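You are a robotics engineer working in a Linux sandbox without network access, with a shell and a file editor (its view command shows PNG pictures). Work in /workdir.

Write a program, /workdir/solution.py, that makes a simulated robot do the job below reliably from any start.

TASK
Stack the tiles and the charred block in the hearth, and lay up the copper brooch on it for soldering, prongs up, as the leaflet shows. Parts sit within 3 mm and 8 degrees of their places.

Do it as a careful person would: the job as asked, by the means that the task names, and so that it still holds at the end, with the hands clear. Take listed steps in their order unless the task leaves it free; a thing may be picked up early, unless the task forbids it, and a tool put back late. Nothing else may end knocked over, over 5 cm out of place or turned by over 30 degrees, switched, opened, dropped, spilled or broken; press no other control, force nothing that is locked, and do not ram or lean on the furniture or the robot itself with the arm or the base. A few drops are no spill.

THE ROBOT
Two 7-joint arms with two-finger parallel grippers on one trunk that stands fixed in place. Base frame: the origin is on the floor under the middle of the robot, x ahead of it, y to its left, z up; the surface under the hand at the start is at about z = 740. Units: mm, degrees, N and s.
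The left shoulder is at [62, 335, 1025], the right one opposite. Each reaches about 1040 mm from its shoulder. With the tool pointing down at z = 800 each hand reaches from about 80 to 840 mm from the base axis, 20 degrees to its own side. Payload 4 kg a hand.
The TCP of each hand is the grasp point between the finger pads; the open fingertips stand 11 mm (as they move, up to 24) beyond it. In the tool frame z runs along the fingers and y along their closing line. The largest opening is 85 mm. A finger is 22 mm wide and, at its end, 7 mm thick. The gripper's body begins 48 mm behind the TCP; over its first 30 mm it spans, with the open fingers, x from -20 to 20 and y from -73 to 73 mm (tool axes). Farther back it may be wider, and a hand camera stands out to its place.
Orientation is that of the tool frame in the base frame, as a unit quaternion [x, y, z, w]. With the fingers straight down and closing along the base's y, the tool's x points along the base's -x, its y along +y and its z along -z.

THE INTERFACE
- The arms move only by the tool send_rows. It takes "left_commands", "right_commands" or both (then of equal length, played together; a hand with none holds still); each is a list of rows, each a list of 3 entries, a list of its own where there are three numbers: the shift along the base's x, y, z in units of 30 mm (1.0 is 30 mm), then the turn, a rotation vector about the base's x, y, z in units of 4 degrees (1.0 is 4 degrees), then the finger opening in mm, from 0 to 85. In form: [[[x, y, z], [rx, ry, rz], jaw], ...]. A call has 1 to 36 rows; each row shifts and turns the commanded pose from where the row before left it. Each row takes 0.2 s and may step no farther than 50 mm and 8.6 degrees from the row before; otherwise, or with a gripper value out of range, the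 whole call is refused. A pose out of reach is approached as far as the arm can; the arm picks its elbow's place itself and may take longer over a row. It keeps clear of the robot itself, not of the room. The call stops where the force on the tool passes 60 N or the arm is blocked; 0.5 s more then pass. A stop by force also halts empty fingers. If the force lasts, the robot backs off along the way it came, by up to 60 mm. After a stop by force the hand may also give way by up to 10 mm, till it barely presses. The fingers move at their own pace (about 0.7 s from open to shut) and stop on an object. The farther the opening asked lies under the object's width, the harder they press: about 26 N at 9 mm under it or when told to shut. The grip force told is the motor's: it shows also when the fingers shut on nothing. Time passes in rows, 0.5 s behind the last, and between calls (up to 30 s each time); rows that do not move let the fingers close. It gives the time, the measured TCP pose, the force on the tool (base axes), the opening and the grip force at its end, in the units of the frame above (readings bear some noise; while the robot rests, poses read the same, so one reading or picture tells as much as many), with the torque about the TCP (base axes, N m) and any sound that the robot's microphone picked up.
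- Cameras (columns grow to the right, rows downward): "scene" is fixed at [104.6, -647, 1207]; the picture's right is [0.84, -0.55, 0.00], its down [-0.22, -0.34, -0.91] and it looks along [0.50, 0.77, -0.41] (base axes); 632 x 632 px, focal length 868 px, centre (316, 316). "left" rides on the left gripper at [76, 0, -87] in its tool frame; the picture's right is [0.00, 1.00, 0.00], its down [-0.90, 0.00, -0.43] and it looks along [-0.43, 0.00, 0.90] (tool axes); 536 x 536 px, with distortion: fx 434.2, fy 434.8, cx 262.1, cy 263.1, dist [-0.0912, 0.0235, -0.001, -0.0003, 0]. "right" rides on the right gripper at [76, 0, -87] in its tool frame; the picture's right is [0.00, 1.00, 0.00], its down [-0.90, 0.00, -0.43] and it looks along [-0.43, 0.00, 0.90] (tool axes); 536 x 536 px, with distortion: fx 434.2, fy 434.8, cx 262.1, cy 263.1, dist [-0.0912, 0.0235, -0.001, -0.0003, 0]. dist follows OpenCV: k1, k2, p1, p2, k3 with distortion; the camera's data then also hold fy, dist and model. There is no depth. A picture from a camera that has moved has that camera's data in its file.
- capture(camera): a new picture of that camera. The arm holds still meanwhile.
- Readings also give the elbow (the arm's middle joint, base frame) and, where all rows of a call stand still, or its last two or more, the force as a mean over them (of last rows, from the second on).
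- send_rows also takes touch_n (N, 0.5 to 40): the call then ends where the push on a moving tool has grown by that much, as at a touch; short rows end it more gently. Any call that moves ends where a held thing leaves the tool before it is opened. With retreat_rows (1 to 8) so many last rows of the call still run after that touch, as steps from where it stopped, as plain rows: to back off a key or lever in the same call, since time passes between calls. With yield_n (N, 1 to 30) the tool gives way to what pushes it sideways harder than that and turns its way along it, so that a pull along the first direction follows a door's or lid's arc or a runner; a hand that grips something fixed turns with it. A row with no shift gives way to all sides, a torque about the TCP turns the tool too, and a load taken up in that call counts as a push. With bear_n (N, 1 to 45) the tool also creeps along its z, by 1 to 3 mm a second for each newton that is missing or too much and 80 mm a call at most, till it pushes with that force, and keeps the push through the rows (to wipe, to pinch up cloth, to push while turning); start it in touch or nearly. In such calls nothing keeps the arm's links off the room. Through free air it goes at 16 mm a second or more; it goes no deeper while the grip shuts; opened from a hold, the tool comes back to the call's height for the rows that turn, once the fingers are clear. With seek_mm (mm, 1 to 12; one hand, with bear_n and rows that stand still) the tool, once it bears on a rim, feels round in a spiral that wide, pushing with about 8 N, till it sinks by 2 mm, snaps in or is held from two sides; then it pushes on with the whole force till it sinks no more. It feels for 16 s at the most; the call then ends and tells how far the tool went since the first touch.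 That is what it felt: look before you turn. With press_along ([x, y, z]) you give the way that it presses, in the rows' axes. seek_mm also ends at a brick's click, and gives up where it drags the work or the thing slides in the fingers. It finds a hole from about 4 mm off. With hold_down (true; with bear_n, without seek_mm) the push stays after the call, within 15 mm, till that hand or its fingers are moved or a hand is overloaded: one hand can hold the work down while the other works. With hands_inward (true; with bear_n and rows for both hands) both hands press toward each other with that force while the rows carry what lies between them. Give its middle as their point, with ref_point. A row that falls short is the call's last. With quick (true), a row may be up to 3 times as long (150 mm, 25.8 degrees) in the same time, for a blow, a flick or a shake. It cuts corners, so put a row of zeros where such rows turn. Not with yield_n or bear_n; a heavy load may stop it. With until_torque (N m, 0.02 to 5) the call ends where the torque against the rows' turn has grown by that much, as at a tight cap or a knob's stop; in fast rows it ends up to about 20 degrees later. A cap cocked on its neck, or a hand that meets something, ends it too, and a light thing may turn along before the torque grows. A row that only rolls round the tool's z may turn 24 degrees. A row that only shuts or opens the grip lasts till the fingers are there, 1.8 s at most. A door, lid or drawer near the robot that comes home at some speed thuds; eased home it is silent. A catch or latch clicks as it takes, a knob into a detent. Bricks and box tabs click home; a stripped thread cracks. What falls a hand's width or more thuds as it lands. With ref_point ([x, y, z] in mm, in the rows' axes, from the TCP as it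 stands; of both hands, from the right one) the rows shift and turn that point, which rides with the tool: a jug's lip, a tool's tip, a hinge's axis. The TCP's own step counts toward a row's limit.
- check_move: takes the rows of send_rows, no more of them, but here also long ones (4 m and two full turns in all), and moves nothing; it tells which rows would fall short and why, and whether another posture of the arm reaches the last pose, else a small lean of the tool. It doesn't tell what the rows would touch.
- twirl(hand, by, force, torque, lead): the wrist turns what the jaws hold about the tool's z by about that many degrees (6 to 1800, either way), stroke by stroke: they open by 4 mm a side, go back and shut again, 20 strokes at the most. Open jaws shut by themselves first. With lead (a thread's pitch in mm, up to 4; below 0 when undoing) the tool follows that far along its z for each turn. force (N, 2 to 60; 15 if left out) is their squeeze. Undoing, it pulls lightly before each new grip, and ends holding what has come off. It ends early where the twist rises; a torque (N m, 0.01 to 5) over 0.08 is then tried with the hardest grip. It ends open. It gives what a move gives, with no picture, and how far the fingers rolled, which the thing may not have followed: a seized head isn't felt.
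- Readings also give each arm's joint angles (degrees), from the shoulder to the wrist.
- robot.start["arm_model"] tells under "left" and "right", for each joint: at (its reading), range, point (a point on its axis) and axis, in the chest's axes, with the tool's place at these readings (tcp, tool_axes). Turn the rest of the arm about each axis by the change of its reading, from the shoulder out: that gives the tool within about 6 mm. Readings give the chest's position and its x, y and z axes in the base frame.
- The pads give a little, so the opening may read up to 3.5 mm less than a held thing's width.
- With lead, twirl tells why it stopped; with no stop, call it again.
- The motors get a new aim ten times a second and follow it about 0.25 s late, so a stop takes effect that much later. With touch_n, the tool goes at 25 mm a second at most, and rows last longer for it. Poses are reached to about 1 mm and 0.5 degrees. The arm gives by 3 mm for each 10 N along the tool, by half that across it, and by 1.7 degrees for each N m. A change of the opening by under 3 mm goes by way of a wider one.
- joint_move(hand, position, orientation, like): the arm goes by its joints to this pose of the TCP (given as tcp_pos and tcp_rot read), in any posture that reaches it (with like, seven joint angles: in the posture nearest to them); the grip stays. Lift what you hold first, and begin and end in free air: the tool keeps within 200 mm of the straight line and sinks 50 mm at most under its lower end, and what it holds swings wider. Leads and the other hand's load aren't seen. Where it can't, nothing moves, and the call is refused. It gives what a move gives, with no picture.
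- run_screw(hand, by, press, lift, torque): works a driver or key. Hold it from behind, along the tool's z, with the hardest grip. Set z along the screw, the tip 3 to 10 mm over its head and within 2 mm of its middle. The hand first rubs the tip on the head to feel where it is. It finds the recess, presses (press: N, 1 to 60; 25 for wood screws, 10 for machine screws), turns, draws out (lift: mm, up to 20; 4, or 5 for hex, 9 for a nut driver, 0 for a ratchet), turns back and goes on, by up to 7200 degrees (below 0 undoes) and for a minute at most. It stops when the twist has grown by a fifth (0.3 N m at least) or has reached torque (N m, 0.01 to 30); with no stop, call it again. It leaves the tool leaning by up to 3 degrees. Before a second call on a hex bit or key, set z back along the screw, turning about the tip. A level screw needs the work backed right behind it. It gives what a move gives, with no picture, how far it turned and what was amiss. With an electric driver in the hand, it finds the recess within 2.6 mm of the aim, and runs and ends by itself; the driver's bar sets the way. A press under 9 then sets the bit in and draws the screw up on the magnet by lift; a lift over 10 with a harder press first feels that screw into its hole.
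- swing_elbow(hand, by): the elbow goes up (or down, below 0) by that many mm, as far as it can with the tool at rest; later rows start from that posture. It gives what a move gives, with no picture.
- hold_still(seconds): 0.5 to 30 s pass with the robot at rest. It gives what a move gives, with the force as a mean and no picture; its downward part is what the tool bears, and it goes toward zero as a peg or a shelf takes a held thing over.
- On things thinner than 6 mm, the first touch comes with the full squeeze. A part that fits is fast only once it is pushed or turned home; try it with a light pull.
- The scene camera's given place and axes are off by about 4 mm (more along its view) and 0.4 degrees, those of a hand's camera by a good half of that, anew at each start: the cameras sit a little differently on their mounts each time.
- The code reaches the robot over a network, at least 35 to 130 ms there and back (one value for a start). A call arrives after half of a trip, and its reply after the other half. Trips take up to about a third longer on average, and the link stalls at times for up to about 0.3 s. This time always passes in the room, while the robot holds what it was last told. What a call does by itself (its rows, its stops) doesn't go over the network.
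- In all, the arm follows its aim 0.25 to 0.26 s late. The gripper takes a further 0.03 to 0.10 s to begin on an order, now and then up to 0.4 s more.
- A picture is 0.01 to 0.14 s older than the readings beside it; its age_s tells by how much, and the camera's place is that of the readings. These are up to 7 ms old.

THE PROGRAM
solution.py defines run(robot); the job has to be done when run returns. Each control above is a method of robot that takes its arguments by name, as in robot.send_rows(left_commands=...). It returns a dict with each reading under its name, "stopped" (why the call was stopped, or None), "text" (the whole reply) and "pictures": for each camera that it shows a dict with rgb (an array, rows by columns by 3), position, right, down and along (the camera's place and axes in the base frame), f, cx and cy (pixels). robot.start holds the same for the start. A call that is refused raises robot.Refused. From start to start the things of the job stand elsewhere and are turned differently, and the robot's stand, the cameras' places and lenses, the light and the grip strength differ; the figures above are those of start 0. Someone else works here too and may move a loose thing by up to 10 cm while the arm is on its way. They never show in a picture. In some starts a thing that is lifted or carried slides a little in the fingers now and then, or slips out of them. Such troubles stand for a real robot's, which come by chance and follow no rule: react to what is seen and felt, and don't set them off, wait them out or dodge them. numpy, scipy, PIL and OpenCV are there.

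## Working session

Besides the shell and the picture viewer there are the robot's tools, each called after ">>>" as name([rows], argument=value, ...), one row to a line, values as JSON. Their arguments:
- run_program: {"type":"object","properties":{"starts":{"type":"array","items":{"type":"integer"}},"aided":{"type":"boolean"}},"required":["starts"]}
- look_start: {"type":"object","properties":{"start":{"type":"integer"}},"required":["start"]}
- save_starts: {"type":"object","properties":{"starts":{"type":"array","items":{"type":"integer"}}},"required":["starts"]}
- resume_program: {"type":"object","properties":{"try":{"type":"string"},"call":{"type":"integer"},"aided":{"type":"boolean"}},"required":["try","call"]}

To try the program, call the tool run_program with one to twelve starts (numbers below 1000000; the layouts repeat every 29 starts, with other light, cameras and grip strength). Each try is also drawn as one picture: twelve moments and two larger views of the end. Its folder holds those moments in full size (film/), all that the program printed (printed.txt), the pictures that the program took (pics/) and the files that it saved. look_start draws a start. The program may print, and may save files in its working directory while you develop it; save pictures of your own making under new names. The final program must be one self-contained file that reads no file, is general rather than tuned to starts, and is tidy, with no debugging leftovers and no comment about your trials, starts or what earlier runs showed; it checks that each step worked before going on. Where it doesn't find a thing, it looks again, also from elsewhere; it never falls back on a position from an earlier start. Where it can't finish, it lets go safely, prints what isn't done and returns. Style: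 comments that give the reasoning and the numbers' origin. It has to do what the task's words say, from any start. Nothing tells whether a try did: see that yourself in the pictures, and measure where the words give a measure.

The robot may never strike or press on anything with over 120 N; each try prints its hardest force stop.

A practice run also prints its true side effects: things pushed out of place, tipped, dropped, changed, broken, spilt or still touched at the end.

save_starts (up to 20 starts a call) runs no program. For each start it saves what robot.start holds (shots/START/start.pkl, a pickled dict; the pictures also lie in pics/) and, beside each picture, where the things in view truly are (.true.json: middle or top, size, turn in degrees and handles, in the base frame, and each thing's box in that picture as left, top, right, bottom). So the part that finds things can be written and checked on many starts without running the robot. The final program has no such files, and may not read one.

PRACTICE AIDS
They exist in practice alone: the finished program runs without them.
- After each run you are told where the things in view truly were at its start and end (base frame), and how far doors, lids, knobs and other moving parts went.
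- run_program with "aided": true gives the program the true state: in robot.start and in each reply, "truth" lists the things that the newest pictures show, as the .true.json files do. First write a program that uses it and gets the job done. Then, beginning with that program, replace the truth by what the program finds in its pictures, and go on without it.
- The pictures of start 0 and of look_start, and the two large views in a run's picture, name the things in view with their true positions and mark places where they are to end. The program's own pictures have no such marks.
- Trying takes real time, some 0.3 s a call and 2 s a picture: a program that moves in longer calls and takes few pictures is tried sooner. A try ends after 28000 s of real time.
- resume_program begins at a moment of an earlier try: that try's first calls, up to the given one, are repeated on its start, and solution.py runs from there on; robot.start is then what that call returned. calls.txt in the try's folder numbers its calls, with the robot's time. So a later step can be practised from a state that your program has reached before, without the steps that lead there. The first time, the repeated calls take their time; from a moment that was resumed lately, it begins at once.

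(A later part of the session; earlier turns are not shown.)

>>> run_program(starts=[1,18,19,2,3,5,8,9,22,28])

```text
start 1: the program ran to its end; ended at 706 s after 443 calls; force stops 0; side effects: none; picture: runs/010_start1/film.png
truly, at the start (base frame, mm): clay hearth tile middle [521.0, 150.0, 747.0], turned -153.0 degrees; clay hearth tile middle [847.0, 91.0, 747.0], turned -2.0 degrees; pinned charred block middle [815.0, 264.0, 755.0], turned -90.0 degrees; brooch back plate middle [499.0, -33.0, 745.0], turned 170.0 degrees; round tube setting middle [614.0, 112.0, 747.0], turned 101.0 degrees; small prong setting middle [626.0, -204.0, 749.0], turned -174.0 degrees; round tube setting middle [510.0, -135.0, 747.0], turned -32.0 degrees; small prong setting middle [628.0, 191.0, 749.0], turned 6.0 degrees; round tube setting middle [554.0, -149.0, 747.0], turned 168.0 degrees; small prong setting middle [718.0, -75.0, 749.0], turned 103.0 degrees; round tube setting middle [833.0, -132.0, 747.0], turned 85.0 degrees; small prong setting middle [552.0, -218.0, 749.0], turned -102.0 degrees; large prong setting middle [704.0, -194.0, 753.0], turned 23.0 degrees; link plate middle [620.0, -345.0, 744.0], turned -96.0 degrees; long pendant plate middle [662.0, -434.0, 745.0], turned -86.0 degrees; link plate middle [705.0, -336.0, 744.0], turned -85.0 degrees
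truly, at the end (base frame, mm): clay hearth tile middle [710.0, 103.0, 751.0], turned -90.0 degrees; clay hearth tile middle [710.0, 37.0, 751.0], turned 90.0 degrees; pinned charred block middle [711.0, 70.0, 774.0], turned -90.0 degrees; brooch back plate middle [710.0, 70.0, 788.0], turned -90.0 degrees; round tube setting middle [699.0, 99.0, 792.0], turned 79.0 degrees; small prong setting middle [739.0, 58.0, 793.0], turned 157.0 degrees; round tube setting middle [681.0, 58.0, 792.0], turned 66.0 degrees; small prong setting middle [699.0, 42.0, 793.0], turned -23.0 degrees; round tube setting middle [739.0, 82.0, 792.0], turned -94.0 degrees; small prong setting middle [722.0, 99.0, 793.0], turned 157.0 degrees; round tube setting middle [722.0, 42.0, 792.0], turned 78.0 degrees; small prong setting middle [682.0, 83.0, 793.0], turned -23.0 degrees; large prong setting middle [710.0, 70.0, 798.0], turned 0.0 degrees; link plate middle [620.0, -345.0, 744.0], turned -96.0 degrees
Looking again, since neither hand can get at the tile.
Looking again, since no tube setting was found.
Looking again, since no small prong setting was found.
Not done: nothing
calls 443 pictures 152 cpu 60

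start 18: the program ran to its end; ended at 755 s after 503 calls; force stops 0; side effects: none; picture: runs/010_start18/film.png
truly, at the start (base frame, mm): clay hearth tile middle [599.0, 560.0, 747.0], turned -5.0 degrees; clay hearth tile middle [443.0, 268.0, 747.0], turned 35.0 degrees; pinned charred block middle [661.0, 378.0, 755.0], turned 49.0 degrees; brooch back plate middle [875.0, -66.0, 745.0], turned 174.0 degrees; round tube setting middle [665.0, -22.0, 747.0], turned 70.0 degrees; small prong setting middle [501.0, 44.0, 749.0], turned -66.0 degrees; round tube setting middle [547.0, -10.0, 747.0], turned -119.0 degrees; small prong setting middle [738.0, -201.0, 749.0], turned -30.0 degrees; round tube setting middle [439.0, -201.0, 747.0], turned -54.0 degrees; small prong setting middle [737.0, 88.0, 749.0], turned 39.0 degrees; round tube setting middle [384.0, -86.0, 747.0], turned 7.0 degrees; small prong setting middle [589.0, -80.0, 749.0], turned -63.0 degrees; large prong setting middle [628.0, -70.0, 753.0], turned -132.0 degrees; link plate middle [520.0, -245.0, 744.0], turned -96.0 degrees; link plate middle [605.0, -236.0, 744.0], turned -85.0 degrees; long pendant plate middle [562.0, -334.0, 745.0], turned -86.0 degrees
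truly, at the end (base frame, mm): clay hearth tile middle [611.0, 137.0, 751.0], turned 90.0 degrees; clay hearth tile middle [610.0, 202.0, 751.0], turned 90.0 degrees; pinned charred block middle [609.0, 171.0, 774.0], turned 90.0 degrees; brooch back plate middle [609.0, 171.0, 788.0], turned -89.0 degrees; small prong setting middle [653.0, 28.0, 746.0], turned 38.0 degrees; large prong setting middle [628.0, -70.0, 753.0], turned -132.0 degrees; link plate middle [520.0, -245.0, 744.0], turned -96.0 degrees; long pendant plate middle [562.0, -334.0, 745.0], turned -86.0 degrees; link plate middle [605.0, -236.0, 744.0], turned -85.0 degrees; right end plate middle [675.0, -307.0, 745.0], turned -93.0 degrees
Looking again, since the left hand was stopped in row 8 (left hand): the held thing left the tool.
Looking again, since the left hand was stopped in row 8 (left hand): the held thing left the tool.
Looking again, since the right hand was stopped in row 2 (right hand): the held thing left the tool.
Looking again, since neither hand can get at the small prong setting.
Looking again, since neither hand can get at the small prong setting.
Looking again, since neither hand can get at the small prong setting.
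Looking again, since neither hand can get at the small prong setting.
Not done: small prong setting, large prong setting
calls 503 pictures 179 cpu 67

start 19: the program ran to its end; ended at 712 s after 461 calls; force stops 0; side effects: none; picture: runs/010_start19/film.png
truly, at the start (base frame, mm): clay hearth tile middle [840.0, 224.0, 747.0], turned -169.0 degrees; clay hearth tile middle [691.0, 354.0, 747.0], turned 140.0 degrees; pinned charred block middle [622.0, 170.0, 755.0], turned -86.0 degrees; brooch back plate middle [712.0, -217.0, 745.0], turned -153.0 degrees; round tube setting middle [497.0, 83.0, 747.0], turned -70.0 degrees; small prong setting middle [487.0, -9.0, 749.0], turned -2.0 degrees; round tube setting middle [698.0, -60.0, 747.0], turned -132.0 degrees; small prong setting middle [738.0, -379.0, 749.0], turned -4.0 degrees; round tube setting middle [692.0, -349.0, 747.0], turned -1.0 degrees; small prong setting middle [413.0, -238.0, 749.0], turned -178.0 degrees; round tube setting middle [507.0, -113.0, 747.0], turned 169.0 degrees; small prong setting middle [578.0, -276.0, 749.0], turned 104.0 degrees; large prong setting middle [573.0, -241.0, 753.0], turned -110.0 degrees; link plate middle [520.0, -445.0, 744.0], turned -96.0 degrees; link plate middle [605.0, -436.0, 744.0], turned -85.0 degrees; long pendant plate middle [562.0, -534.0, 745.0], turned -86.0 degrees
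truly, at the end (base frame, mm): clay hearth tile middle [610.0, -64.0, 751.0], turned 90.0 degrees; clay hearth tile middle [610.0, 3.0, 751.0], turned 90.0 degrees; pinned charred block middle [611.0, -29.0, 774.0], turned -90.0 degrees; brooch back plate middle [611.0, -29.0, 788.0], turned -91.0 degrees; round tube setting middle [600.0, 0.0, 792.0], turned -168.0 degrees; small prong setting middle [640.0, -41.0, 793.0], turned 66.0 degrees; round tube setting middle [640.0, -17.0, 792.0], turned -157.0 degrees; small prong setting middle [583.0, -16.0, 793.0], turned -25.0 degrees; round tube setting middle [622.0, -57.0, 792.0], turned 20.0 degrees; small prong setting middle [623.0, 0.0, 793.0], turned -113.0 degrees; round tube setting middle [583.0, -40.0, 792.0], turned 175.0 degrees; small prong setting middle [599.0, -57.0, 793.0], turned 66.0 degrees; large prong setting middle [612.0, -28.0, 798.0], turned -91.0 degrees; link plate middle [520.0, -445.0, 744.0], turned -96.0 degrees; link plate middle [605.0, -436.0, 744.0], turned -85.0 degrees; long pendant plate middle [562.0, -534.0, 745.0], turned -86.0 degrees
Looking again, since the left hand was stopped in row 8 (left hand): the held thing left the tool.
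Looking again, since the tile has moved in the fingers.
Looking again, since the small prong setting has moved in the fingers.
Not done: nothing
calls 461 pictures 163 cpu 56

start 2: the program ran to its end; ended at 604 s after 405 calls; force stops 0; side effects: none; picture: runs/010_start2/film.png
truly, at the start (base frame, mm): clay hearth tile middle [460.0, 118.0, 747.0], turned -151.0 degrees; clay hearth tile middle [766.0, 248.0, 747.0], turned 170.0 degrees; pinned charred block middle [712.0, 408.0, 755.0], turned 168.0 degrees; brooch back plate middle [522.0, -200.0, 745.0], turned 95.0 degrees; round tube setting middle [777.0, 48.0, 747.0], turned -86.0 degrees; small prong setting middle [554.0, 134.0, 749.0], turned 37.0 degrees; round tube setting middle [520.0, 8.0, 747.0], turned 145.0 degrees; small prong setting middle [721.0, -277.0, 749.0], turned 165.0 degrees; round tube setting middle [723.0, -141.0, 747.0], turned -75.0 degrees; small prong setting middle [585.0, -122.0, 749.0], turned 132.0 degrees; round tube setting middle [758.0, 96.0, 747.0], turned 8.0 degrees; small prong setting middle [737.0, -51.0, 749.0], turned 80.0 degrees; large prong setting middle [648.0, -129.0, 753.0], turned -20.0 degrees; link plate middle [570.0, -295.0, 744.0], turned -96.0 degrees; link plate middle [655.0, -286.0, 744.0], turned -85.0 degrees; long pendant plate middle [612.0, -384.0, 745.0], turned -86.0 degrees
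truly, at the end (base frame, mm): clay hearth tile middle [660.0, 86.0, 751.0], turned -90.0 degrees; clay hearth tile middle [660.0, 153.0, 751.0], turned 90.0 degrees; pinned charred block middle [661.0, 119.0, 774.0], turned -90.0 degrees; brooch back plate middle [661.0, 118.0, 788.0], turned -91.0 degrees; round tube setting middle [649.0, 147.0, 792.0], turned 160.0 degrees; small prong setting middle [689.0, 106.0, 793.0], turned -23.0 degrees; round tube setting middle [632.0, 107.0, 792.0], turned -103.0 degrees; round tube setting middle [690.0, 130.0, 792.0], turned 7.0 degrees; small prong setting middle [673.0, 147.0, 793.0], turned -113.0 degrees; round tube setting middle [672.0, 90.0, 792.0], turned 0.0 degrees; small prong setting middle [632.0, 131.0, 793.0], turned -23.0 degrees; large prong setting middle [661.0, 118.0, 798.0], turned -1.0 degrees; link plate middle [570.0, -295.0, 744.0], turned -96.0 degrees; long pendant plate middle [612.0, -384.0, 745.0], turned -86.0 degrees; link plate middle [655.0, -286.0, 744.0], turned -85.0 degrees
Looking again, since the back plate has moved in the fingers.
Not done: nothing
calls 405 pictures 139 cpu 47

start 3: the program ran to its end; ended at 677 s after 500 calls; force stops 0; side effects: none; picture: runs/010_start3/film.png
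truly, at the start (base frame, mm): clay hearth tile middle [459.0, 204.0, 747.0], turned -57.0 degrees; clay hearth tile middle [401.0, 373.0, 747.0], turned 143.0 degrees; pinned charred block middle [595.0, 363.0, 755.0], turned 76.0 degrees; brooch back plate middle [705.0, -15.0, 745.0], turned 45.0 degrees; round tube setting middle [587.0, -19.0, 747.0], turned -60.0 degrees; small prong setting middle [783.0, -118.0, 749.0], turned -138.0 degrees; round tube setting middle [690.0, -110.0, 747.0], turned 147.0 degrees; small prong setting middle [427.0, -105.0, 749.0], turned 86.0 degrees; round tube setting middle [402.0, -37.0, 747.0], turned -167.0 degrees; small prong setting middle [485.0, 20.0, 749.0], turned 2.0 degrees; round tube setting middle [549.0, -166.0, 747.0], turned 56.0 degrees; small prong setting middle [639.0, -99.0, 749.0], turned -87.0 degrees; large prong setting middle [370.0, 19.0, 753.0], turned 77.0 degrees; link plate middle [520.0, -295.0, 744.0], turned -96.0 degrees; link plate middle [605.0, -286.0, 744.0], turned -85.0 degrees; long pendant plate middle [562.0, -384.0, 745.0], turned -86.0 degrees
truly, at the end (base frame, mm): clay hearth tile middle [610.0, 88.0, 751.0], turned -90.0 degrees; pinned charred block middle [610.0, 120.0, 774.0], turned 90.0 degrees; brooch back plate middle [611.0, 120.0, 788.0], turned 90.0 degrees; round tube setting middle [623.0, 92.0, 792.0], turned -114.0 degrees; small prong setting middle [639.0, 109.0, 793.0], turned -113.0 degrees; round tube setting middle [599.0, 149.0, 792.0], turned -174.0 degrees; round tube setting middle [582.0, 109.0, 792.0], turned 125.0 degrees; small prong setting middle [622.0, 149.0, 793.0], turned 69.0 degrees; round tube setting middle [639.0, 132.0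, 792.0], turned 80.0 degrees; small prong setting middle [599.0, 92.0, 793.0], turned -114.0 degrees; large prong setting middle [611.0, 121.0, 798.0], turned 90.0 degrees; link plate middle [520.0, -295.0, 744.0], turned -96.0 degrees; long pendant plate middle [562.0, -384.0, 745.0], turned -86.0 degrees; link plate middle [605.0, -286.0, 744.0], turned -85.0 degrees
Looking again, since the small prong setting did not go into its seat.
Not done: nothing
calls 500 pictures 188 cpu 57

start 5: the program ran to its end; ended at 737 s after 492 calls; force stops 0; side effects: none; picture: runs/010_start5/film.png
truly, at the start (base frame, mm): clay hearth tile middle [653.0, 193.0, 747.0], turned -12.0 degrees; clay hearth tile middle [553.0, 280.0, 747.0], turned 29.0 degrees; pinned charred block middle [724.0, 346.0, 755.0], turned 128.0 degrees; brooch back plate middle [850.0, -291.0, 745.0], turned -161.0 degrees; round tube setting middle [802.0, 10.0, 747.0], turned -18.0 degrees; small prong setting middle [555.0, 126.0, 749.0], turned -136.0 degrees; round tube setting middle [577.0, -312.0, 747.0], turned 57.0 degrees; small prong setting middle [627.0, -169.0, 749.0], turned 73.0 degrees; round tube setting middle [513.0, -46.0, 747.0], turned -4.0 degrees; small prong setting middle [553.0, 25.0, 749.0], turned 115.0 degrees; round tube setting middle [460.0, -175.0, 747.0], turned -16.0 degrees; small prong setting middle [591.0, -273.0, 749.0], turned -129.0 degrees; large prong setting middle [658.0, -275.0, 753.0], turned -35.0 degrees; link plate middle [570.0, -395.0, 744.0], turned -96.0 degrees; link plate middle [655.0, -386.0, 744.0], turned -85.0 degrees; long pendant plate middle [612.0, -484.0, 745.0], turned -86.0 degrees
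truly, at the end (base frame, mm): clay hearth tile middle [660.0, 53.0, 751.0], turned -90.0 degrees; clay hearth tile middle [659.0, -13.0, 751.0], turned 90.0 degrees; pinned charred block middle [661.0, 19.0, 774.0], turned 90.0 degrees; brooch back plate middle [662.0, 19.0, 788.0], turned -91.0 degrees; round tube setting middle [673.0, -9.0, 792.0], turned -25.0 degrees; small prong setting middle [633.0, 32.0, 793.0], turned -113.0 degrees; round tube setting middle [690.0, 31.0, 792.0], turned 154.0 degrees; small prong setting middle [649.0, -9.0, 793.0], turned 158.0 degrees; round tube setting middle [632.0, 8.0, 792.0], turned -26.0 degrees; small prong setting middle [690.0, 7.0, 793.0], turned 66.0 degrees; round tube setting middle [650.0, 48.0, 792.0], turned 7.0 degrees; small prong setting middle [674.0, 48.0, 793.0], turned 67.0 degrees; large prong setting middle [661.0, 19.0, 798.0], turned -1.0 degrees; link plate middle [570.0, -395.0, 744.0], turned -96.0 degrees; long pendant plate middle [612.0, -484.0, 745.0], turned -86.0 degrees; link plate middle [655.0, -386.0, 744.0], turned -85.0 degrees
Looking again, since the left hand was stopped in row 1 (left hand): the held thing left the tool.
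Looking again, since no camera can be brought over [917.  15. 749.].
Looking again, since the small prong setting is no longer where it was.
Not done: nothing
calls 492 pictures 177 cpu 58

start 8: the program ran to its end; ended at 574 s after 381 calls; force stops 0; side effects: none; picture: runs/010_start8/film.png
truly, at the start (base frame, mm): clay hearth tile middle [470.0, 187.0, 747.0], turned 108.0 degrees; clay hearth tile middle [636.0, 416.0, 747.0], turned 109.0 degrees; pinned charred block middle [776.0, 398.0, 755.0], turned -73.0 degrees; brooch back plate middle [698.0, -183.0, 745.0], turned 168.0 degrees; round tube setting middle [588.0, 238.0, 747.0], turned -164.0 degrees; small prong setting middle [677.0, -30.0, 749.0], turned 43.0 degrees; round tube setting middle [512.0, -34.0, 747.0], turned -167.0 degrees; small prong setting middle [703.0, 248.0, 749.0], turned 155.0 degrees; round tube setting middle [737.0, -282.0, 747.0], turned 57.0 degrees; small prong setting middle [567.0, 156.0, 749.0], turned -36.0 degrees; round tube setting middle [786.0, 69.0, 747.0], turned -31.0 degrees; small prong setting middle [632.0, -69.0, 749.0], turned -106.0 degrees; large prong setting middle [478.0, 1.0, 753.0], turned 7.0 degrees; link plate middle [570.0, -295.0, 744.0], turned -96.0 degrees; link plate middle [655.0, -286.0, 744.0], turned -85.0 degrees
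truly, at the end (base frame, mm): clay hearth tile middle [660.0, 152.0, 751.0], turned 90.0 degrees; clay hearth tile middle [660.0, 87.0, 751.0], turned 90.0 degrees; pinned charred block middle [661.0, 120.0, 774.0], turned -90.0 degrees; brooch back plate middle [662.0, 120.0, 788.0], turned -90.0 degrees; round tube setting middle [650.0, 149.0, 792.0], turned -157.0 degrees; small prong setting middle [674.0, 148.0, 793.0], turned 157.0 degrees; round tube setting middle [633.0, 109.0, 792.0], turned -69.0 degrees; small prong setting middle [633.0, 132.0, 793.0], turned 157.0 degrees; round tube setting middle [690.0, 132.0, 792.0], turned 170.0 degrees; small prong setting middle [690.0, 109.0, 793.0], turned -113.0 degrees; round tube setting middle [674.0, 92.0, 792.0], turned -147.0 degrees; small prong setting middle [650.0, 92.0, 793.0], turned -113.0 degrees; large prong setting middle [662.0, 121.0, 798.0], turned 90.0 degrees; link plate middle [570.0, -295.0, 744.0], turned -96.0 degrees; long pendant plate middle [612.0, -384.0, 745.0], turned -86.0 degrees; link plate middle [655.0, -286.0, 744.0], turned -85.0 degrees
Looking again, since the tile is no longer where it was.
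Not done: nothing
calls 381 pictures 131 cpu 45

start 9: the program ran to its end; ended at 559 s after 388 calls; force stops 0; side effects: none; picture: runs/010_start9/film.png
truly, at the start (base frame, mm): clay hearth tile middle [434.0, 144.0, 747.0], turned -132.0 degrees; clay hearth tile middle [476.0, 289.0, 747.0], turned -135.0 degrees; pinned charred block middle [682.0, 315.0, 755.0], turned 81.0 degrees; brooch back plate middle [704.0, -171.0, 745.0], turned -79.0 degrees; round tube setting middle [706.0, 6.0, 747.0], turned -139.0 degrees; small prong setting middle [497.0, -41.0, 749.0], turned 173.0 degrees; round tube setting middle [507.0, -145.0, 747.0], turned 161.0 degrees; small prong setting middle [589.0, -207.0, 749.0], turned 62.0 degrees; round tube setting middle [572.0, -279.0, 747.0], turned -110.0 degrees; small prong setting middle [434.0, 16.0, 749.0], turned -39.0 degrees; round tube setting middle [460.0, -178.0, 747.0], turned 172.0 degrees; small prong setting middle [701.0, -297.0, 749.0], turned 24.0 degrees; large prong setting middle [618.0, -139.0, 753.0], turned -65.0 degrees; link plate middle [520.0, -395.0, 744.0], turned -96.0 degrees; link plate middle [605.0, -386.0, 744.0], turned -85.0 degrees; long pendant plate middle [562.0, -484.0, 745.0], turned -86.0 degrees
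truly, at the end (base frame, mm): clay hearth tile middle [610.0, 53.0, 751.0], turned -90.0 degrees; clay hearth tile middle [609.0, -13.0, 751.0], turned -90.0 degrees; pinned charred block middle [609.0, 21.0, 774.0], turned 90.0 degrees; brooch back plate middle [610.0, 21.0, 788.0], turned -90.0 degrees; round tube setting middle [639.0, 33.0, 792.0], turned -178.0 degrees; small prong setting middle [623.0, 50.0, 793.0], turned 158.0 degrees; round tube setting middle [581.0, 10.0, 792.0], turned 153.0 degrees; small prong setting middle [582.0, 34.0, 793.0], turned 157.0 degrees; round tube setting middle [599.0, 50.0, 792.0], turned -71.0 degrees; small prong setting middle [598.0, -7.0, 793.0], turned -24.0 degrees; round tube setting middle [622.0, -7.0, 792.0], turned 88.0 degrees; small prong setting middle [639.0, 9.0, 793.0], turned 68.0 degrees; large prong setting middle [610.0, 22.0, 798.0], turned -1.0 degrees; link plate middle [520.0, -395.0, 744.0], turned -96.0 degrees; link plate middle [605.0, -386.0, 744.0], turned -85.0 degrees; long pendant plate middle [562.0, -484.0, 745.0], turned -86.0 degrees
Looking again, since the block did not go into its seat.
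Not done: nothing
calls 388 pictures 139 cpu 43

start 22: the program ran to its end; ended at 557 s after 366 calls; force stops 0; side effects: none; picture: runs/010_start22/film.png
truly, at the start (base frame, mm): clay hearth tile middle [578.0, 301.0, 747.0], turned 35.0 degrees; clay hearth tile middle [432.0, 403.0, 747.0], turned -167.0 degrees; pinned charred block middle [673.0, 454.0, 755.0], turned -34.0 degrees; brooch back plate middle [684.0, -104.0, 745.0], turned 94.0 degrees; round tube setting middle [607.0, -53.0, 747.0], turned -82.0 degrees; small prong setting middle [494.0, 68.0, 749.0], turned -161.0 degrees; round tube setting middle [579.0, -21.0, 747.0], turned -81.0 degrees; small prong setting middle [432.0, -158.0, 749.0], turned 93.0 degrees; round tube setting middle [766.0, -114.0, 747.0], turned 86.0 degrees; small prong setting middle [731.0, 142.0, 749.0], turned 171.0 degrees; round tube setting middle [410.0, 102.0, 747.0], turned -22.0 degrees; small prong setting middle [854.0, -180.0, 749.0], turned 167.0 degrees; large prong setting middle [496.0, -60.0, 753.0], turned -65.0 degrees; link plate middle [520.0, -294.0, 744.0], turned -96.0 degrees; link plate middle [605.0, -285.0, 744.0], turned -85.0 degrees; long pendant plate middle [562.0, -384.0, 745.0], turned -86.0 degrees
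truly, at the end (base frame, mm): small prong setting middle [620.0, 148.0, 793.0], turned 157.0 degrees; link plate middle [520.0, -294.0, 744.0], turned -96.0 degrees; long pendant plate middle [562.0, -384.0, 745.0], turned -86.0 degrees; link plate middle [605.0, -285.0, 744.0], turned -85.0 degrees
Looking again, since the left hand was stopped in row 7 (left hand): the held thing left the tool.
Not done: nothing
calls 366 pictures 127 cpu 41

start 28: the program ran to its end; ended at 639 s after 411 calls; force stops 0; side effects: none; picture: runs/010_start28/film.png
truly, at the start (base frame, mm): clay hearth tile middle [749.0, 188.0, 747.0], turned -60.0 degrees; clay hearth tile middle [480.0, 256.0, 747.0], turned 111.0 degrees; pinned charred block middle [712.0, 316.0, 755.0], turned 174.0 degrees; brooch back plate middle [655.0, -125.0, 745.0], turned -14.0 degrees; round tube setting middle [579.0, 105.0, 747.0], turned 125.0 degrees; small prong setting middle [805.0, -23.0, 749.0], turned -137.0 degrees; round tube setting middle [768.0, -316.0, 747.0], turned -139.0 degrees; small prong setting middle [605.0, 177.0, 749.0], turned 141.0 degrees; round tube setting middle [779.0, -99.0, 747.0], turned -36.0 degrees; small prong setting middle [493.0, -84.0, 749.0], turned -51.0 degrees; round tube setting middle [522.0, 1.0, 747.0], turned -20.0 degrees; small prong setting middle [561.0, -102.0, 749.0], turned 11.0 degrees; large prong setting middle [804.0, -178.0, 753.0], turned 172.0 degrees; link plate middle [570.0, -395.0, 744.0], turned -96.0 degrees; link plate middle [655.0, -386.0, 744.0], turned -85.0 degrees; long pendant plate middle [612.0, -484.0, 745.0], turned -86.0 degrees
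truly, at the end (base frame, mm): clay hearth tile middle [659.0, 53.0, 751.0], turned -90.0 degrees; clay hearth tile middle [660.0, -12.0, 751.0], turned 90.0 degrees; pinned charred block middle [661.0, 20.0, 774.0], turned -90.0 degrees; brooch back plate middle [661.0, 20.0, 788.0], turned -92.0 degrees; round tube setting middle [632.0, 9.0, 792.0], turned 116.0 degrees; small prong setting middle [674.0, 49.0, 793.0], turned 155.0 degrees; round tube setting middle [650.0, 49.0, 792.0], turned 85.0 degrees; small prong setting middle [633.0, 33.0, 793.0], turned 156.0 degrees; round tube setting middle [672.0, -8.0, 792.0], turned -75.0 degrees; small prong setting middle [689.0, 8.0, 793.0], turned -24.0 degrees; round tube setting middle [690.0, 31.0, 792.0], turned -14.0 degrees; small prong setting middle [648.0, -8.0, 793.0], turned 65.0 degrees; large prong setting middle [661.0, 21.0, 798.0], turned -91.0 degrees; link plate middle [570.0, -395.0, 744.0], turned -96.0 degrees; long pendant plate middle [612.0, -484.0, 745.0], turned -86.0 degrees; link plate middle [655.0, -386.0, 744.0], turned -85.0 degrees
Looking again, since the right hand was stopped in row 2 (right hand): the held thing left the tool.
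Not done: nothing
calls 411 pictures 145 cpu 54
```

View /workdir/runs/010_start22/film.png

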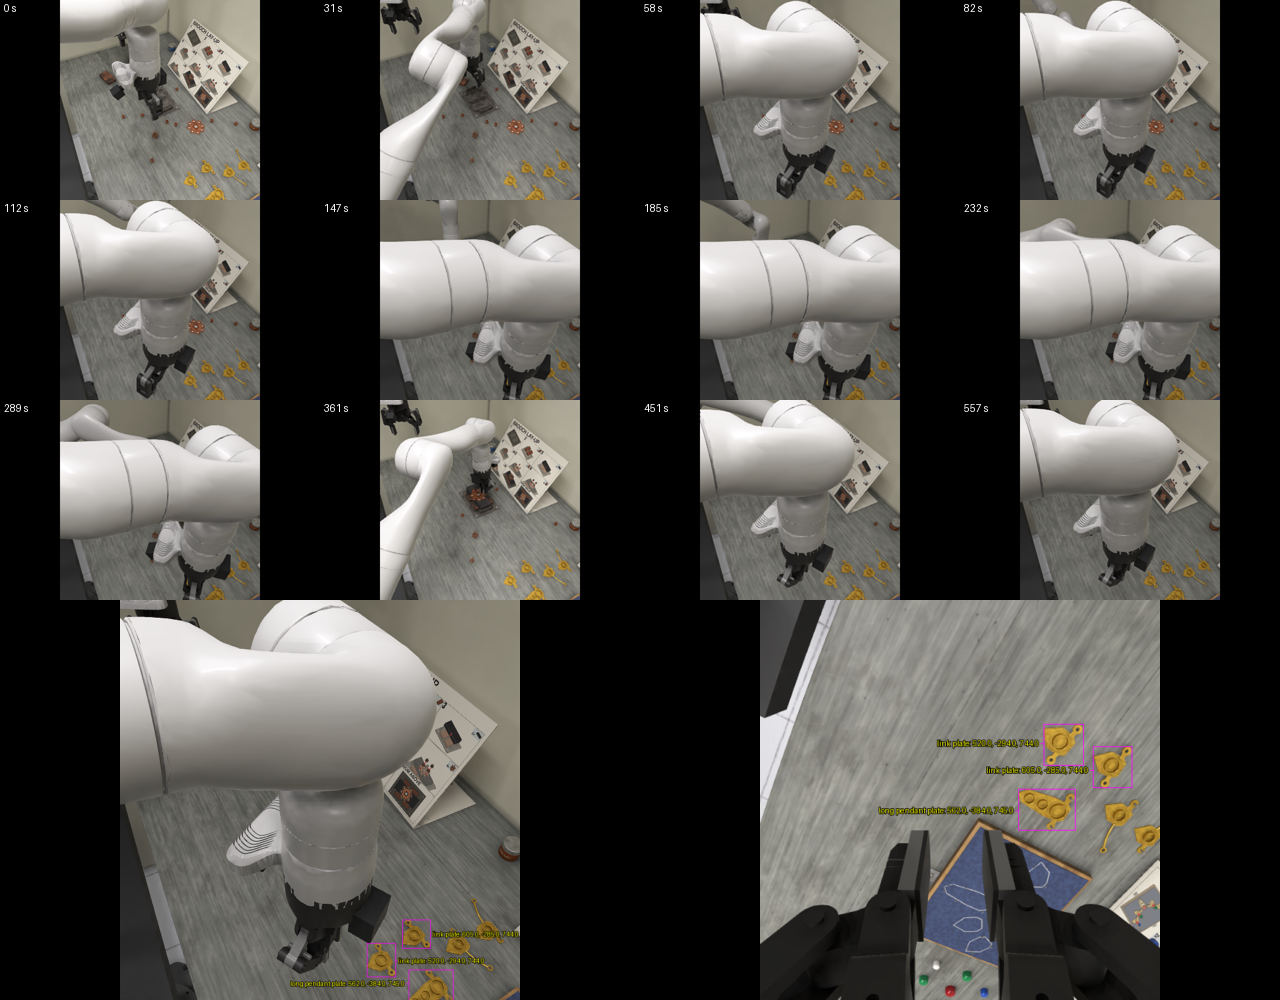

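```bash
cd /workdir; ls runs/010_start18 runs/010_start18/film; grep -B3 -A3 "STOP" runs/010_*/notes.txt | grep "STOP\|PICK\|SEAT\|SET DOWN\|survey" | cut -c6-200
```

```text
runs/010_start18:
calls.txt
film
film.png
log.pkl
notes.txt
pics
printed.txt
solution.py

runs/010_start18/film:
00_0s.png
01_34s.png
02_67s.png
03_98s.png
04_141s.png
05_178s.png
06_251s.png
07_312s.png
08_438s.png
09_541s.png
10_708s.png
11_755s.png
010_start18/notes.txt- 81 SEAT tile left
010_start18/notes.txt: 82 STOP [604.65 442.08 805.66] [609.8  134.73 800.87] 40.3 [0.1, -2.9, 0.9]
010_start18/notes.txt-104 survey [('back ', 872, -68), ('tile', 600, 532), ('block', 662, 378), ('?', 631, -71), ('?', 605, 595), ('?', 739, 87), ('?', 740, -202), ('?', 667, -24), ('?', 590, -80
010_start18/notes.txt-132 SEAT block left
010_start18/notes.txt:133 STOP [648.78 318.96 802.75] [610.61 167.91 816.63] 48.4 [-0.7, -0.3, 0.8]
010_start18/notes.txt-388 SEAT small prong setting right
010_start18/notes.txt:390 STOP [677.77 -54.27 807.29] [581.17 180.34 845.65] 2.2 [0.0, 2.4, -0.4]
010_start18/notes.txt-409 survey [('?', 631, -71), ('?', 673, -66)]
010_start19/notes.txt- 63 SET DOWN [822.   224.   740.79]
010_start19/notes.txt: 64 STOP [833.73 231.84 815.18] [812.36 221.11 804.79] 40.5 [0.3, -0.8, 0.8]
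010_start19/notes.txt- 87 survey [('back ', 708, -216), ('block', 620, 170), ('tile', 692, 356), ('tile', 848, 226), ('?', 573, -241), ('?', 738, -378), ('?', 692, -350), ('?', 486, -9), ('?', 69
010_start22/notes.txt- 61 SEAT tile left
010_start22/notes.txt: 62 STOP [593.32 228.7  807.03] [609.7  153.35 801.93] 40.5 [0.6, -2.4, 0.5]
010_start22/notes.txt- 83 survey [('tile', 434, 404), ('tile', 580, 302), ('back ', 682, -104), ('block', 672, 452), ('?', 498, -59), ('?', 856, -180), ('?', 732, 144), ('?', 768, -114), ('?', 49
010_start28/notes.txt-229 SEAT tube setting right
010_start28/notes.txt:231 STOP [ 723.26 -178.24  807.02] [650.63  47.73 844.92] 3.6 [0.1, 2.2, -0.1]
010_start28/notes.txt-251 survey [('?', 808, -178), ('?', 739, -183), ('?', 493, -84), ('?', 807, -23), ('?', 606, 177), ('?', 562, -102)]
010_start5/notes.txt-101 SEAT block left
010_start5/notes.txt:103 STOP [701.38 234.5  802.07] [658.66  19.06 816.81] 48.4 [-0.1, -0.6, 0.1]
010_start5/notes.txt-124 survey [('back ', 846, -292), ('block', 706, 274), ('?', 659, -276), ('?', 957, 11), ('?', 802, 9), ('?', 553, 24), ('?', 590, -274), ('?', 627, -170), ('?', 512, -46), (
```

```bash
cd /workdir; echo "--1"; grep -B7 -A1 TROUBLE runs/010_start1/notes.txt | grep -v elbow | cut -c1-260; grep survey runs/010_start1/notes.txt | cut -c1-400; echo "--18"; sed -n '/390 STOP/,$p' runs/010_start18/notes.txt | grep -v "elbow\|wall" | cut -c1-200 | head -24
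```

```text
--1
 91 remeasure heart [708.95  71.22 740.49  90.16] s=1.10 [ 0.35 -0.14  0.35 -0.02 -0.05  0.06]
 91 miss [ 1.14  0.74 10.19  0.09 -0.08 -0.04]
 93 grip tile [ 708.52  104.48  750.14 -179.87] s=0.99 [ 0.07  0.03 -0.14  0.1  -0.07  0.03] 49.7
 93 remeasure heart [708.7   70.9  740.47  90.23] s=1.12 [-0.33  0.25 -0.03 -0.03  0.03  0.07]
 93 miss [ 0.1  -0.49  6.02  0.16 -0.18 -0.09]
 94 lowered [-0.94 -0.17  0.42 -0.36  0.24 -0.06] [-0.1, -0.6, -0.1] stopped in row 1
 97 remeasure tile [ 709.62  103.69  744.16 -179.84] s=1.02 [-1.03  0.25  0.03 -0.09  0.31 -0.07]
 97 TROUBLE neither hand can get at the tile
118 wall 640.0
--
272 miss [ 0.15  0.47 28.63  0.11  0.53  0.22]
274 grip tube  [682.09  59.24 790.31 112.41] s=0.69 [-0.08  0.07 -0.15  0.24  0.78 -0.  ] 12.8
274 remeasure back  [710.76  71.04 783.03 -90.18] s=0.97 [ 0.11  0.03 -0.28 -0.01  0.01  0.04]
274 miss [-0.04  0.01  5.24  0.33  1.33  0.08]
275 lowered [ 0.09  0.76 -0.55 -0.05 -0.34  0.05] [0.0, 0.1, 1.0] stopped in row 1
278 remeasure tube  [681.33  58.9  785.08 112.32] s=0.82 [-0.06  0.84  0.02 -0.09  0.01 -0.  ]
281 identify small [ 551.27 -217.8   740.46   79.38] s=0.86 [('tub', 0.52), ('sma', 0.86), ('lar', 0.26), ('tub', 0.51), ('sma', 0.56), ('lar', 0.17)] 
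281 TROUBLE no tube setting was found
300 wall 638.0
--
371 grip small [ 680.8    83.53  791.49 -113.1 ] s=0.89 [ 0.07  0.03 -0.2  -0.06  0.15 -0.17] 12.0
371 remeasure back  [709.91  71.26 783.29 -90.16] s=0.89 [0.01 0.26 0.02 0.03 0.   0.02]
371 miss [-0.08 -0.58  6.25  0.02 -0.23 -0.44]
372 lowered [ 0.2   0.11 -0.64 -0.03  0.18  0.15] [0.5, 0.1, 0.3] stopped in row 1
375 remeasure small [ 681.1    83.48  785.24 -113.66] s=0.79 [-0.17 -0.28  0.    0.12  0.03 -1.  ]
379 identify tube  [ 621.31 -205.53  746.7  -171.62] s=0.16 [('tub', 0.07), ('sma', 0.01), ('lar', 0.03), ('tub', 0.15), ('sma', 0.08), ('lar', 0.11)] FALLEN
384 identify tube  [ 620.6  -200.28  746.7     7.09] s=0.30 [('tub', 0.18), ('sma', 0.23), ('lar', 0.12), ('tub', 0.3), ('sma', 0.23), ('lar', 0.17)] FALLEN
384 TROUBLE no small prong setting was found
 19 survey [('heart', 708, 70), ('tile', 522, 152), ('back ', 496, -32), ('block', 814, 266), ('tile', 844, 92), ('?', 700, -192), ('?', 831, -131), ('?', 714, -74), ('?', 879, 99), ('?', 629, 193), ('?', 614, 114), ('?', 549, -148), ('?', 622, -202), ('?', 506, -134), ('?', 547, -216)]
118 survey [('back ', 498, -32), ('tile', 840, 92), ('block', 810, 266), ('?', 707, -194), ('?', 719, -74), ('?', 835, -131), ('?', 628, 193), ('?', 553, -217), ('?', 627, -204), ('?', 615, 114), ('?', 509, -134)]
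300 survey [('?', 707, -195), ('?', 628, 193), ('?', 718, -75), ('?', 627, -203), ('?', 554, -148), ('?', 552, -217)]
406 survey [('?', 706, -194), ('?', 556, -275)]
--18
390 STOP [677.77 -54.27 807.29] [581.17 180.34 845.65] 2.2 [0.0, 2.4, -0.4]
390 TROUBLE the right hand was stopped in row 2 (right hand): the held thing left the tool
409 survey [('?', 631, -71), ('?', 673, -66)]
411 identify large [628.88 -70.63 740.68  47.55] s=1.11 [('tub', 0.41), ('sma', 0.63), ('lar', 1.11)] 
411 identify small [ 670.35  -65.23  757.26 -142.  ] s=0.85 [('tub', 0.57), ('sma', 0.56), ('lar', 0.26), ('tub', 0.64), ('sma', 0.85), ('lar', 0.33)] FALLEN
411 PICK small prong setting right [670.35 -65.23] 270 lean 28 0
417 remeasure small [668.77 -64.79 757.2  -53.06] s=1.12 [-1.31  0.97  0.06  0.   -0.01  1.07]
418 at depth [ 0.03 -0.11 -1.18  0.52  0.12  0.33] False
419 closed 12.0 19.5 [-0.2, 0.1, 0.7]
420 remeasure small [669.2  -64.42 756.96 -53.97] s=1.01 [-0.04 -0.23  0.24 -0.02 -0.05  0.46]
420 SET DOWN [647.57  23.21 750.73]
424 grip small [648.34  23.25 789.76  38.62] s=0.92 [-0.12 -0.01  0.13 -0.35 -0.04 -0.32] 12.0
426 lowered [-0.83 -0.2   0.48 -0.12 -0.24  0.05] [0.0, -0.6, 0.1] stopped in row 2
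429 identify small [646.65  22.63 746.67 -47.51] s=0.88 [('tub', 0.46), ('sma', 0.59), ('lar', 0.28), ('tub', 0.72), ('sma', 0.88), ('lar', 0.29)] FALLEN
429 TROUBLE neither hand can get at the small prong setting
450 survey [('?', 631, -72), ('?', 653, 27)]
452 identify small [646.29  23.01 746.67 -99.56] s=0.79 [('tub', 0.39), ('sma', 0.51), ('lar', 0.27), ('tub', 0.52), ('sma', 0.63), ('lar', 0.37)] FALLEN
454 identify large [628.7  -70.38 740.68  48.  ] s=1.11 [('tub', 0.41), ('sma', 0.63), ('lar', 1.11)] 
454 TROUBLE neither hand can get at the small prong setting
473 survey [('?', 631, -71), ('?', 653, 27)]
475 identify small [646.18  22.84 746.68 -24.67] s=1.02 [('tub', 0.45), ('sma', 0.56), ('lar', 0.35), ('tub', 0.5), ('sma', 1.02), ('lar', 0.35)] FALLEN
477 identify large [628.51 -70.43 740.68  47.88] s=1.06 [('tub', 0.35), ('sma', 0.54), ('lar', 1.06)] 
477 TROUBLE neither hand can get at the small prong setting
496 survey [('?', 632, -71), ('?', 653, 27)]
```

```bash
cd /workdir; for r in 3 9; do echo "--$r"; grep "PICK\|lowered\|miss\|TROUBLE" runs/010_start$r/notes.txt | awk '/miss/{m=$0;next} /lowered/{print m " || " $0; next} {print}' | grep -B10 -A7 TROUBLE | cut -c1-150; done
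```

```text
--3
326 miss [ 0.03  0.09  8.6   0.4  -0.76 -0.07] || 327 lowered [-0.35 -1.78 -1.17 -0.18 -0.07 -0.02] [-0.8, -0.2, -0.1] stopped in row 2
330 PICK small prong setting left [ 427.22 -104.32] 90 lean 0 0
347 miss [ 0.02  0.03  6.54 -0.17  0.56 -0.45] || 348 lowered [-0.74  0.1   2.64 -0.   -0.14 -0.27] [0.4, -0.6, 1.2] stopped in row 1
352 miss [-0.4  -0.4   6.95 -0.14  0.21  0.11] || 353 lowered [0.11 0.83 1.85 0.39 0.22 0.07] [-0.1, 0.6, 0.5] stopped in row 1
361 miss [0.3  0.26 7.83 0.31 0.14 0.16] || 362 lowered [-1.19 -1.65  2.04  0.03  0.05 -0.06] [0.6, -0.7, -0.3] stopped in row 1
366 miss [-0.45  0.05  8.23 -0.14  0.39 -0.39] || 367 lowered [ 0.49 -1.16  1.63 -0.09  0.24 -0.23] [-0.1, -0.1, 0.2] stopped in row 1
373 miss [-0.17  0.04  6.16  0.26  0.37  0.15] || 374 lowered [ 1.06 -1.34  1.95 -0.39 -0.38  0.09] [0.6, 0.1, 0.9] stopped in row 1
382 miss [-0.29  0.48  8.34  0.25 -0.3   0.08] || 383 lowered [-0.32 -0.65  2.14  0.06 -0.12  0.05] [-0.9, 0.3, 0.8] stopped in row 1
387 miss [-0.39  0.2   6.83 -0.16  0.59 -0.11] || 388 lowered [ 0.31 -1.58  2.12 -0.09 -0.06 -0.06] [-0.3, 1.0, -0.1] stopped in row 1
396 miss [-0.27  0.13  7.77 -0.14  0.07 -0.54] || 397 lowered [-0.42  0.08  2.18 -0.08  0.04  0.18] [0.6, 1.1, 0.8] stopped in row 1
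398 TROUBLE the small prong setting did not go into its seat
396 miss [-0.27  0.13  7.77 -0.14  0.07 -0.54] || 402 lowered [ 1.05 -0.27 -1.43 -0.03  0.29 -0.15] [0.8, 0.4, -0.5] stopped in row 2
429 PICK small prong setting left [485.8  140.12] 0 lean 0 0
445 miss [ 0.38  0.96  9.3   0.4   0.72 -0.18] || 446 lowered [ 0.07 -1.45 -1.19 -0.18  0.03 -0.11] [-0.4, -0.7, 0.7] stopped in row 1
456 PICK small prong setting right [ 784.08 -117.03] 180 lean 15 0
476 miss [-0.03  0.18  6.9   0.36 -0.17  0.37] || 477 lowered [-0.01 -0.43 -0.5   0.21 -0.1   0.22] [-1.2, 0.2, 0.3] stopped in row 1
480 PICK large prong setting right [370.36  19.5 ] 180 lean 0 0
495 miss [ 0.69  0.25 10.17 -0.46 -0.02 -0.21] || 496 lowered [-0.7  -0.75 -1.03  0.37  0.15 -0.13] [0.9, -0.1, 1.1] stopped in row 2
--9
 89 miss [-0.69 -0.03  7.83  0.04 -0.   -0.1 ] ||  90 lowered [ 0.44  0.47 -0.27  0.02 -0.12  0.06] [-0.3, 0.4, -0.6] stopped in row 1
 95 PICK block left [682.96 314.79] 180 lean 0 0
104 miss [ 0.1  -0.11 10.37 -0.11  0.11  0.13] || 105 lowered [ 0.26  0.67  8.75  0.02 -0.18  0.08] [-0.6, 0.7, -0.3] stopped in row 6
107 miss [ 0.18  0.12 12.13 -0.05  0.09  0.11] || 108 lowered [ 0.22  0.32  8.52 -0.11 -0.02  0.15] [-1.0, -0.5, -0.9] stopped in row 9
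110 miss [ 0.32 -0.   12.38 -0.    0.08  0.09] || 111 lowered [-0.53  0.4   8.48 -0.    0.05  0.06] [0.6, 0.2, -0.6] stopped in row 8
113 miss [ 0.71 -0.28 11.93 -0.    0.02  0.16] || 114 lowered [-0.14  0.92  8.21  0.16 -0.31 -0.07] [-0.5, 0.1, -0.7] stopped in row 1
116 miss [ 0.07  0.62 11.69  0.23 -0.12 -0.21] || 117 lowered [ 0.04  0.69  8.49  0.14 -0.07 -0.13] [0.0, 0.2, -1.1] stopped in row 7
119 miss [ 0.05  0.48 12.43  0.37  0.03 -0.24] || 120 lowered [ 0.11  0.21  8.33  0.22  0.02 -0.14] [0.1, 0.1, -1.2] stopped in row 9
122 miss [ 0.1  -0.66 12.14  0.18  0.09  0.13] || 123 lowered [-0.06 -0.29  8.54  0.11  0.05  0.08] [0.1, -0.1, -1.0] stopped in row 8
125 miss [ 0.5  -0.05 12.6   0.28  0.03  0.3 ] || 126 lowered [-0.36  0.43  7.99  0.   -0.15 -0.23] [-0.3, 0.4, -1.9] stopped in row 1
127 TROUBLE the block did not go into its seat
125 miss [ 0.5  -0.05 12.6   0.28  0.03  0.3 ] || 131 lowered [1.   0.61 1.49 0.06 0.47 0.09] [0.5, -0.7, -0.9] stopped in row 1
159 PICK block left [430.54 136.54] 0 lean 0 0
168 miss [ 0.13 -0.07  9.75 -0.16  0.16  0.09] || 169 lowered [-0.14  0.41  1.15 -0.18  0.02  0.05] [0.0, 0.3, 0.1] stopped in row 1
176 PICK back plate right [ 704.02 -170.78] 180 lean 0 0
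190 miss [ 0.35  0.37 10.15  0.1  -0.42  0.11] || 191 lowered [-0.34 -0.4   0.26  0.38  0.07 -0.42] [0.4, 0.2, 0.3] stopped in row 2
196 PICK tube setting right [706.31   5.36] 330 lean 5 0
210 miss [ 0.2   0.52  6.87  0.07 -0.27  0.17] || 211 lowered [-0.59 -1.15 -0.74 -0.22  0.22  0.25] [0.2, -0.5, 0.1] stopped in row 1
```

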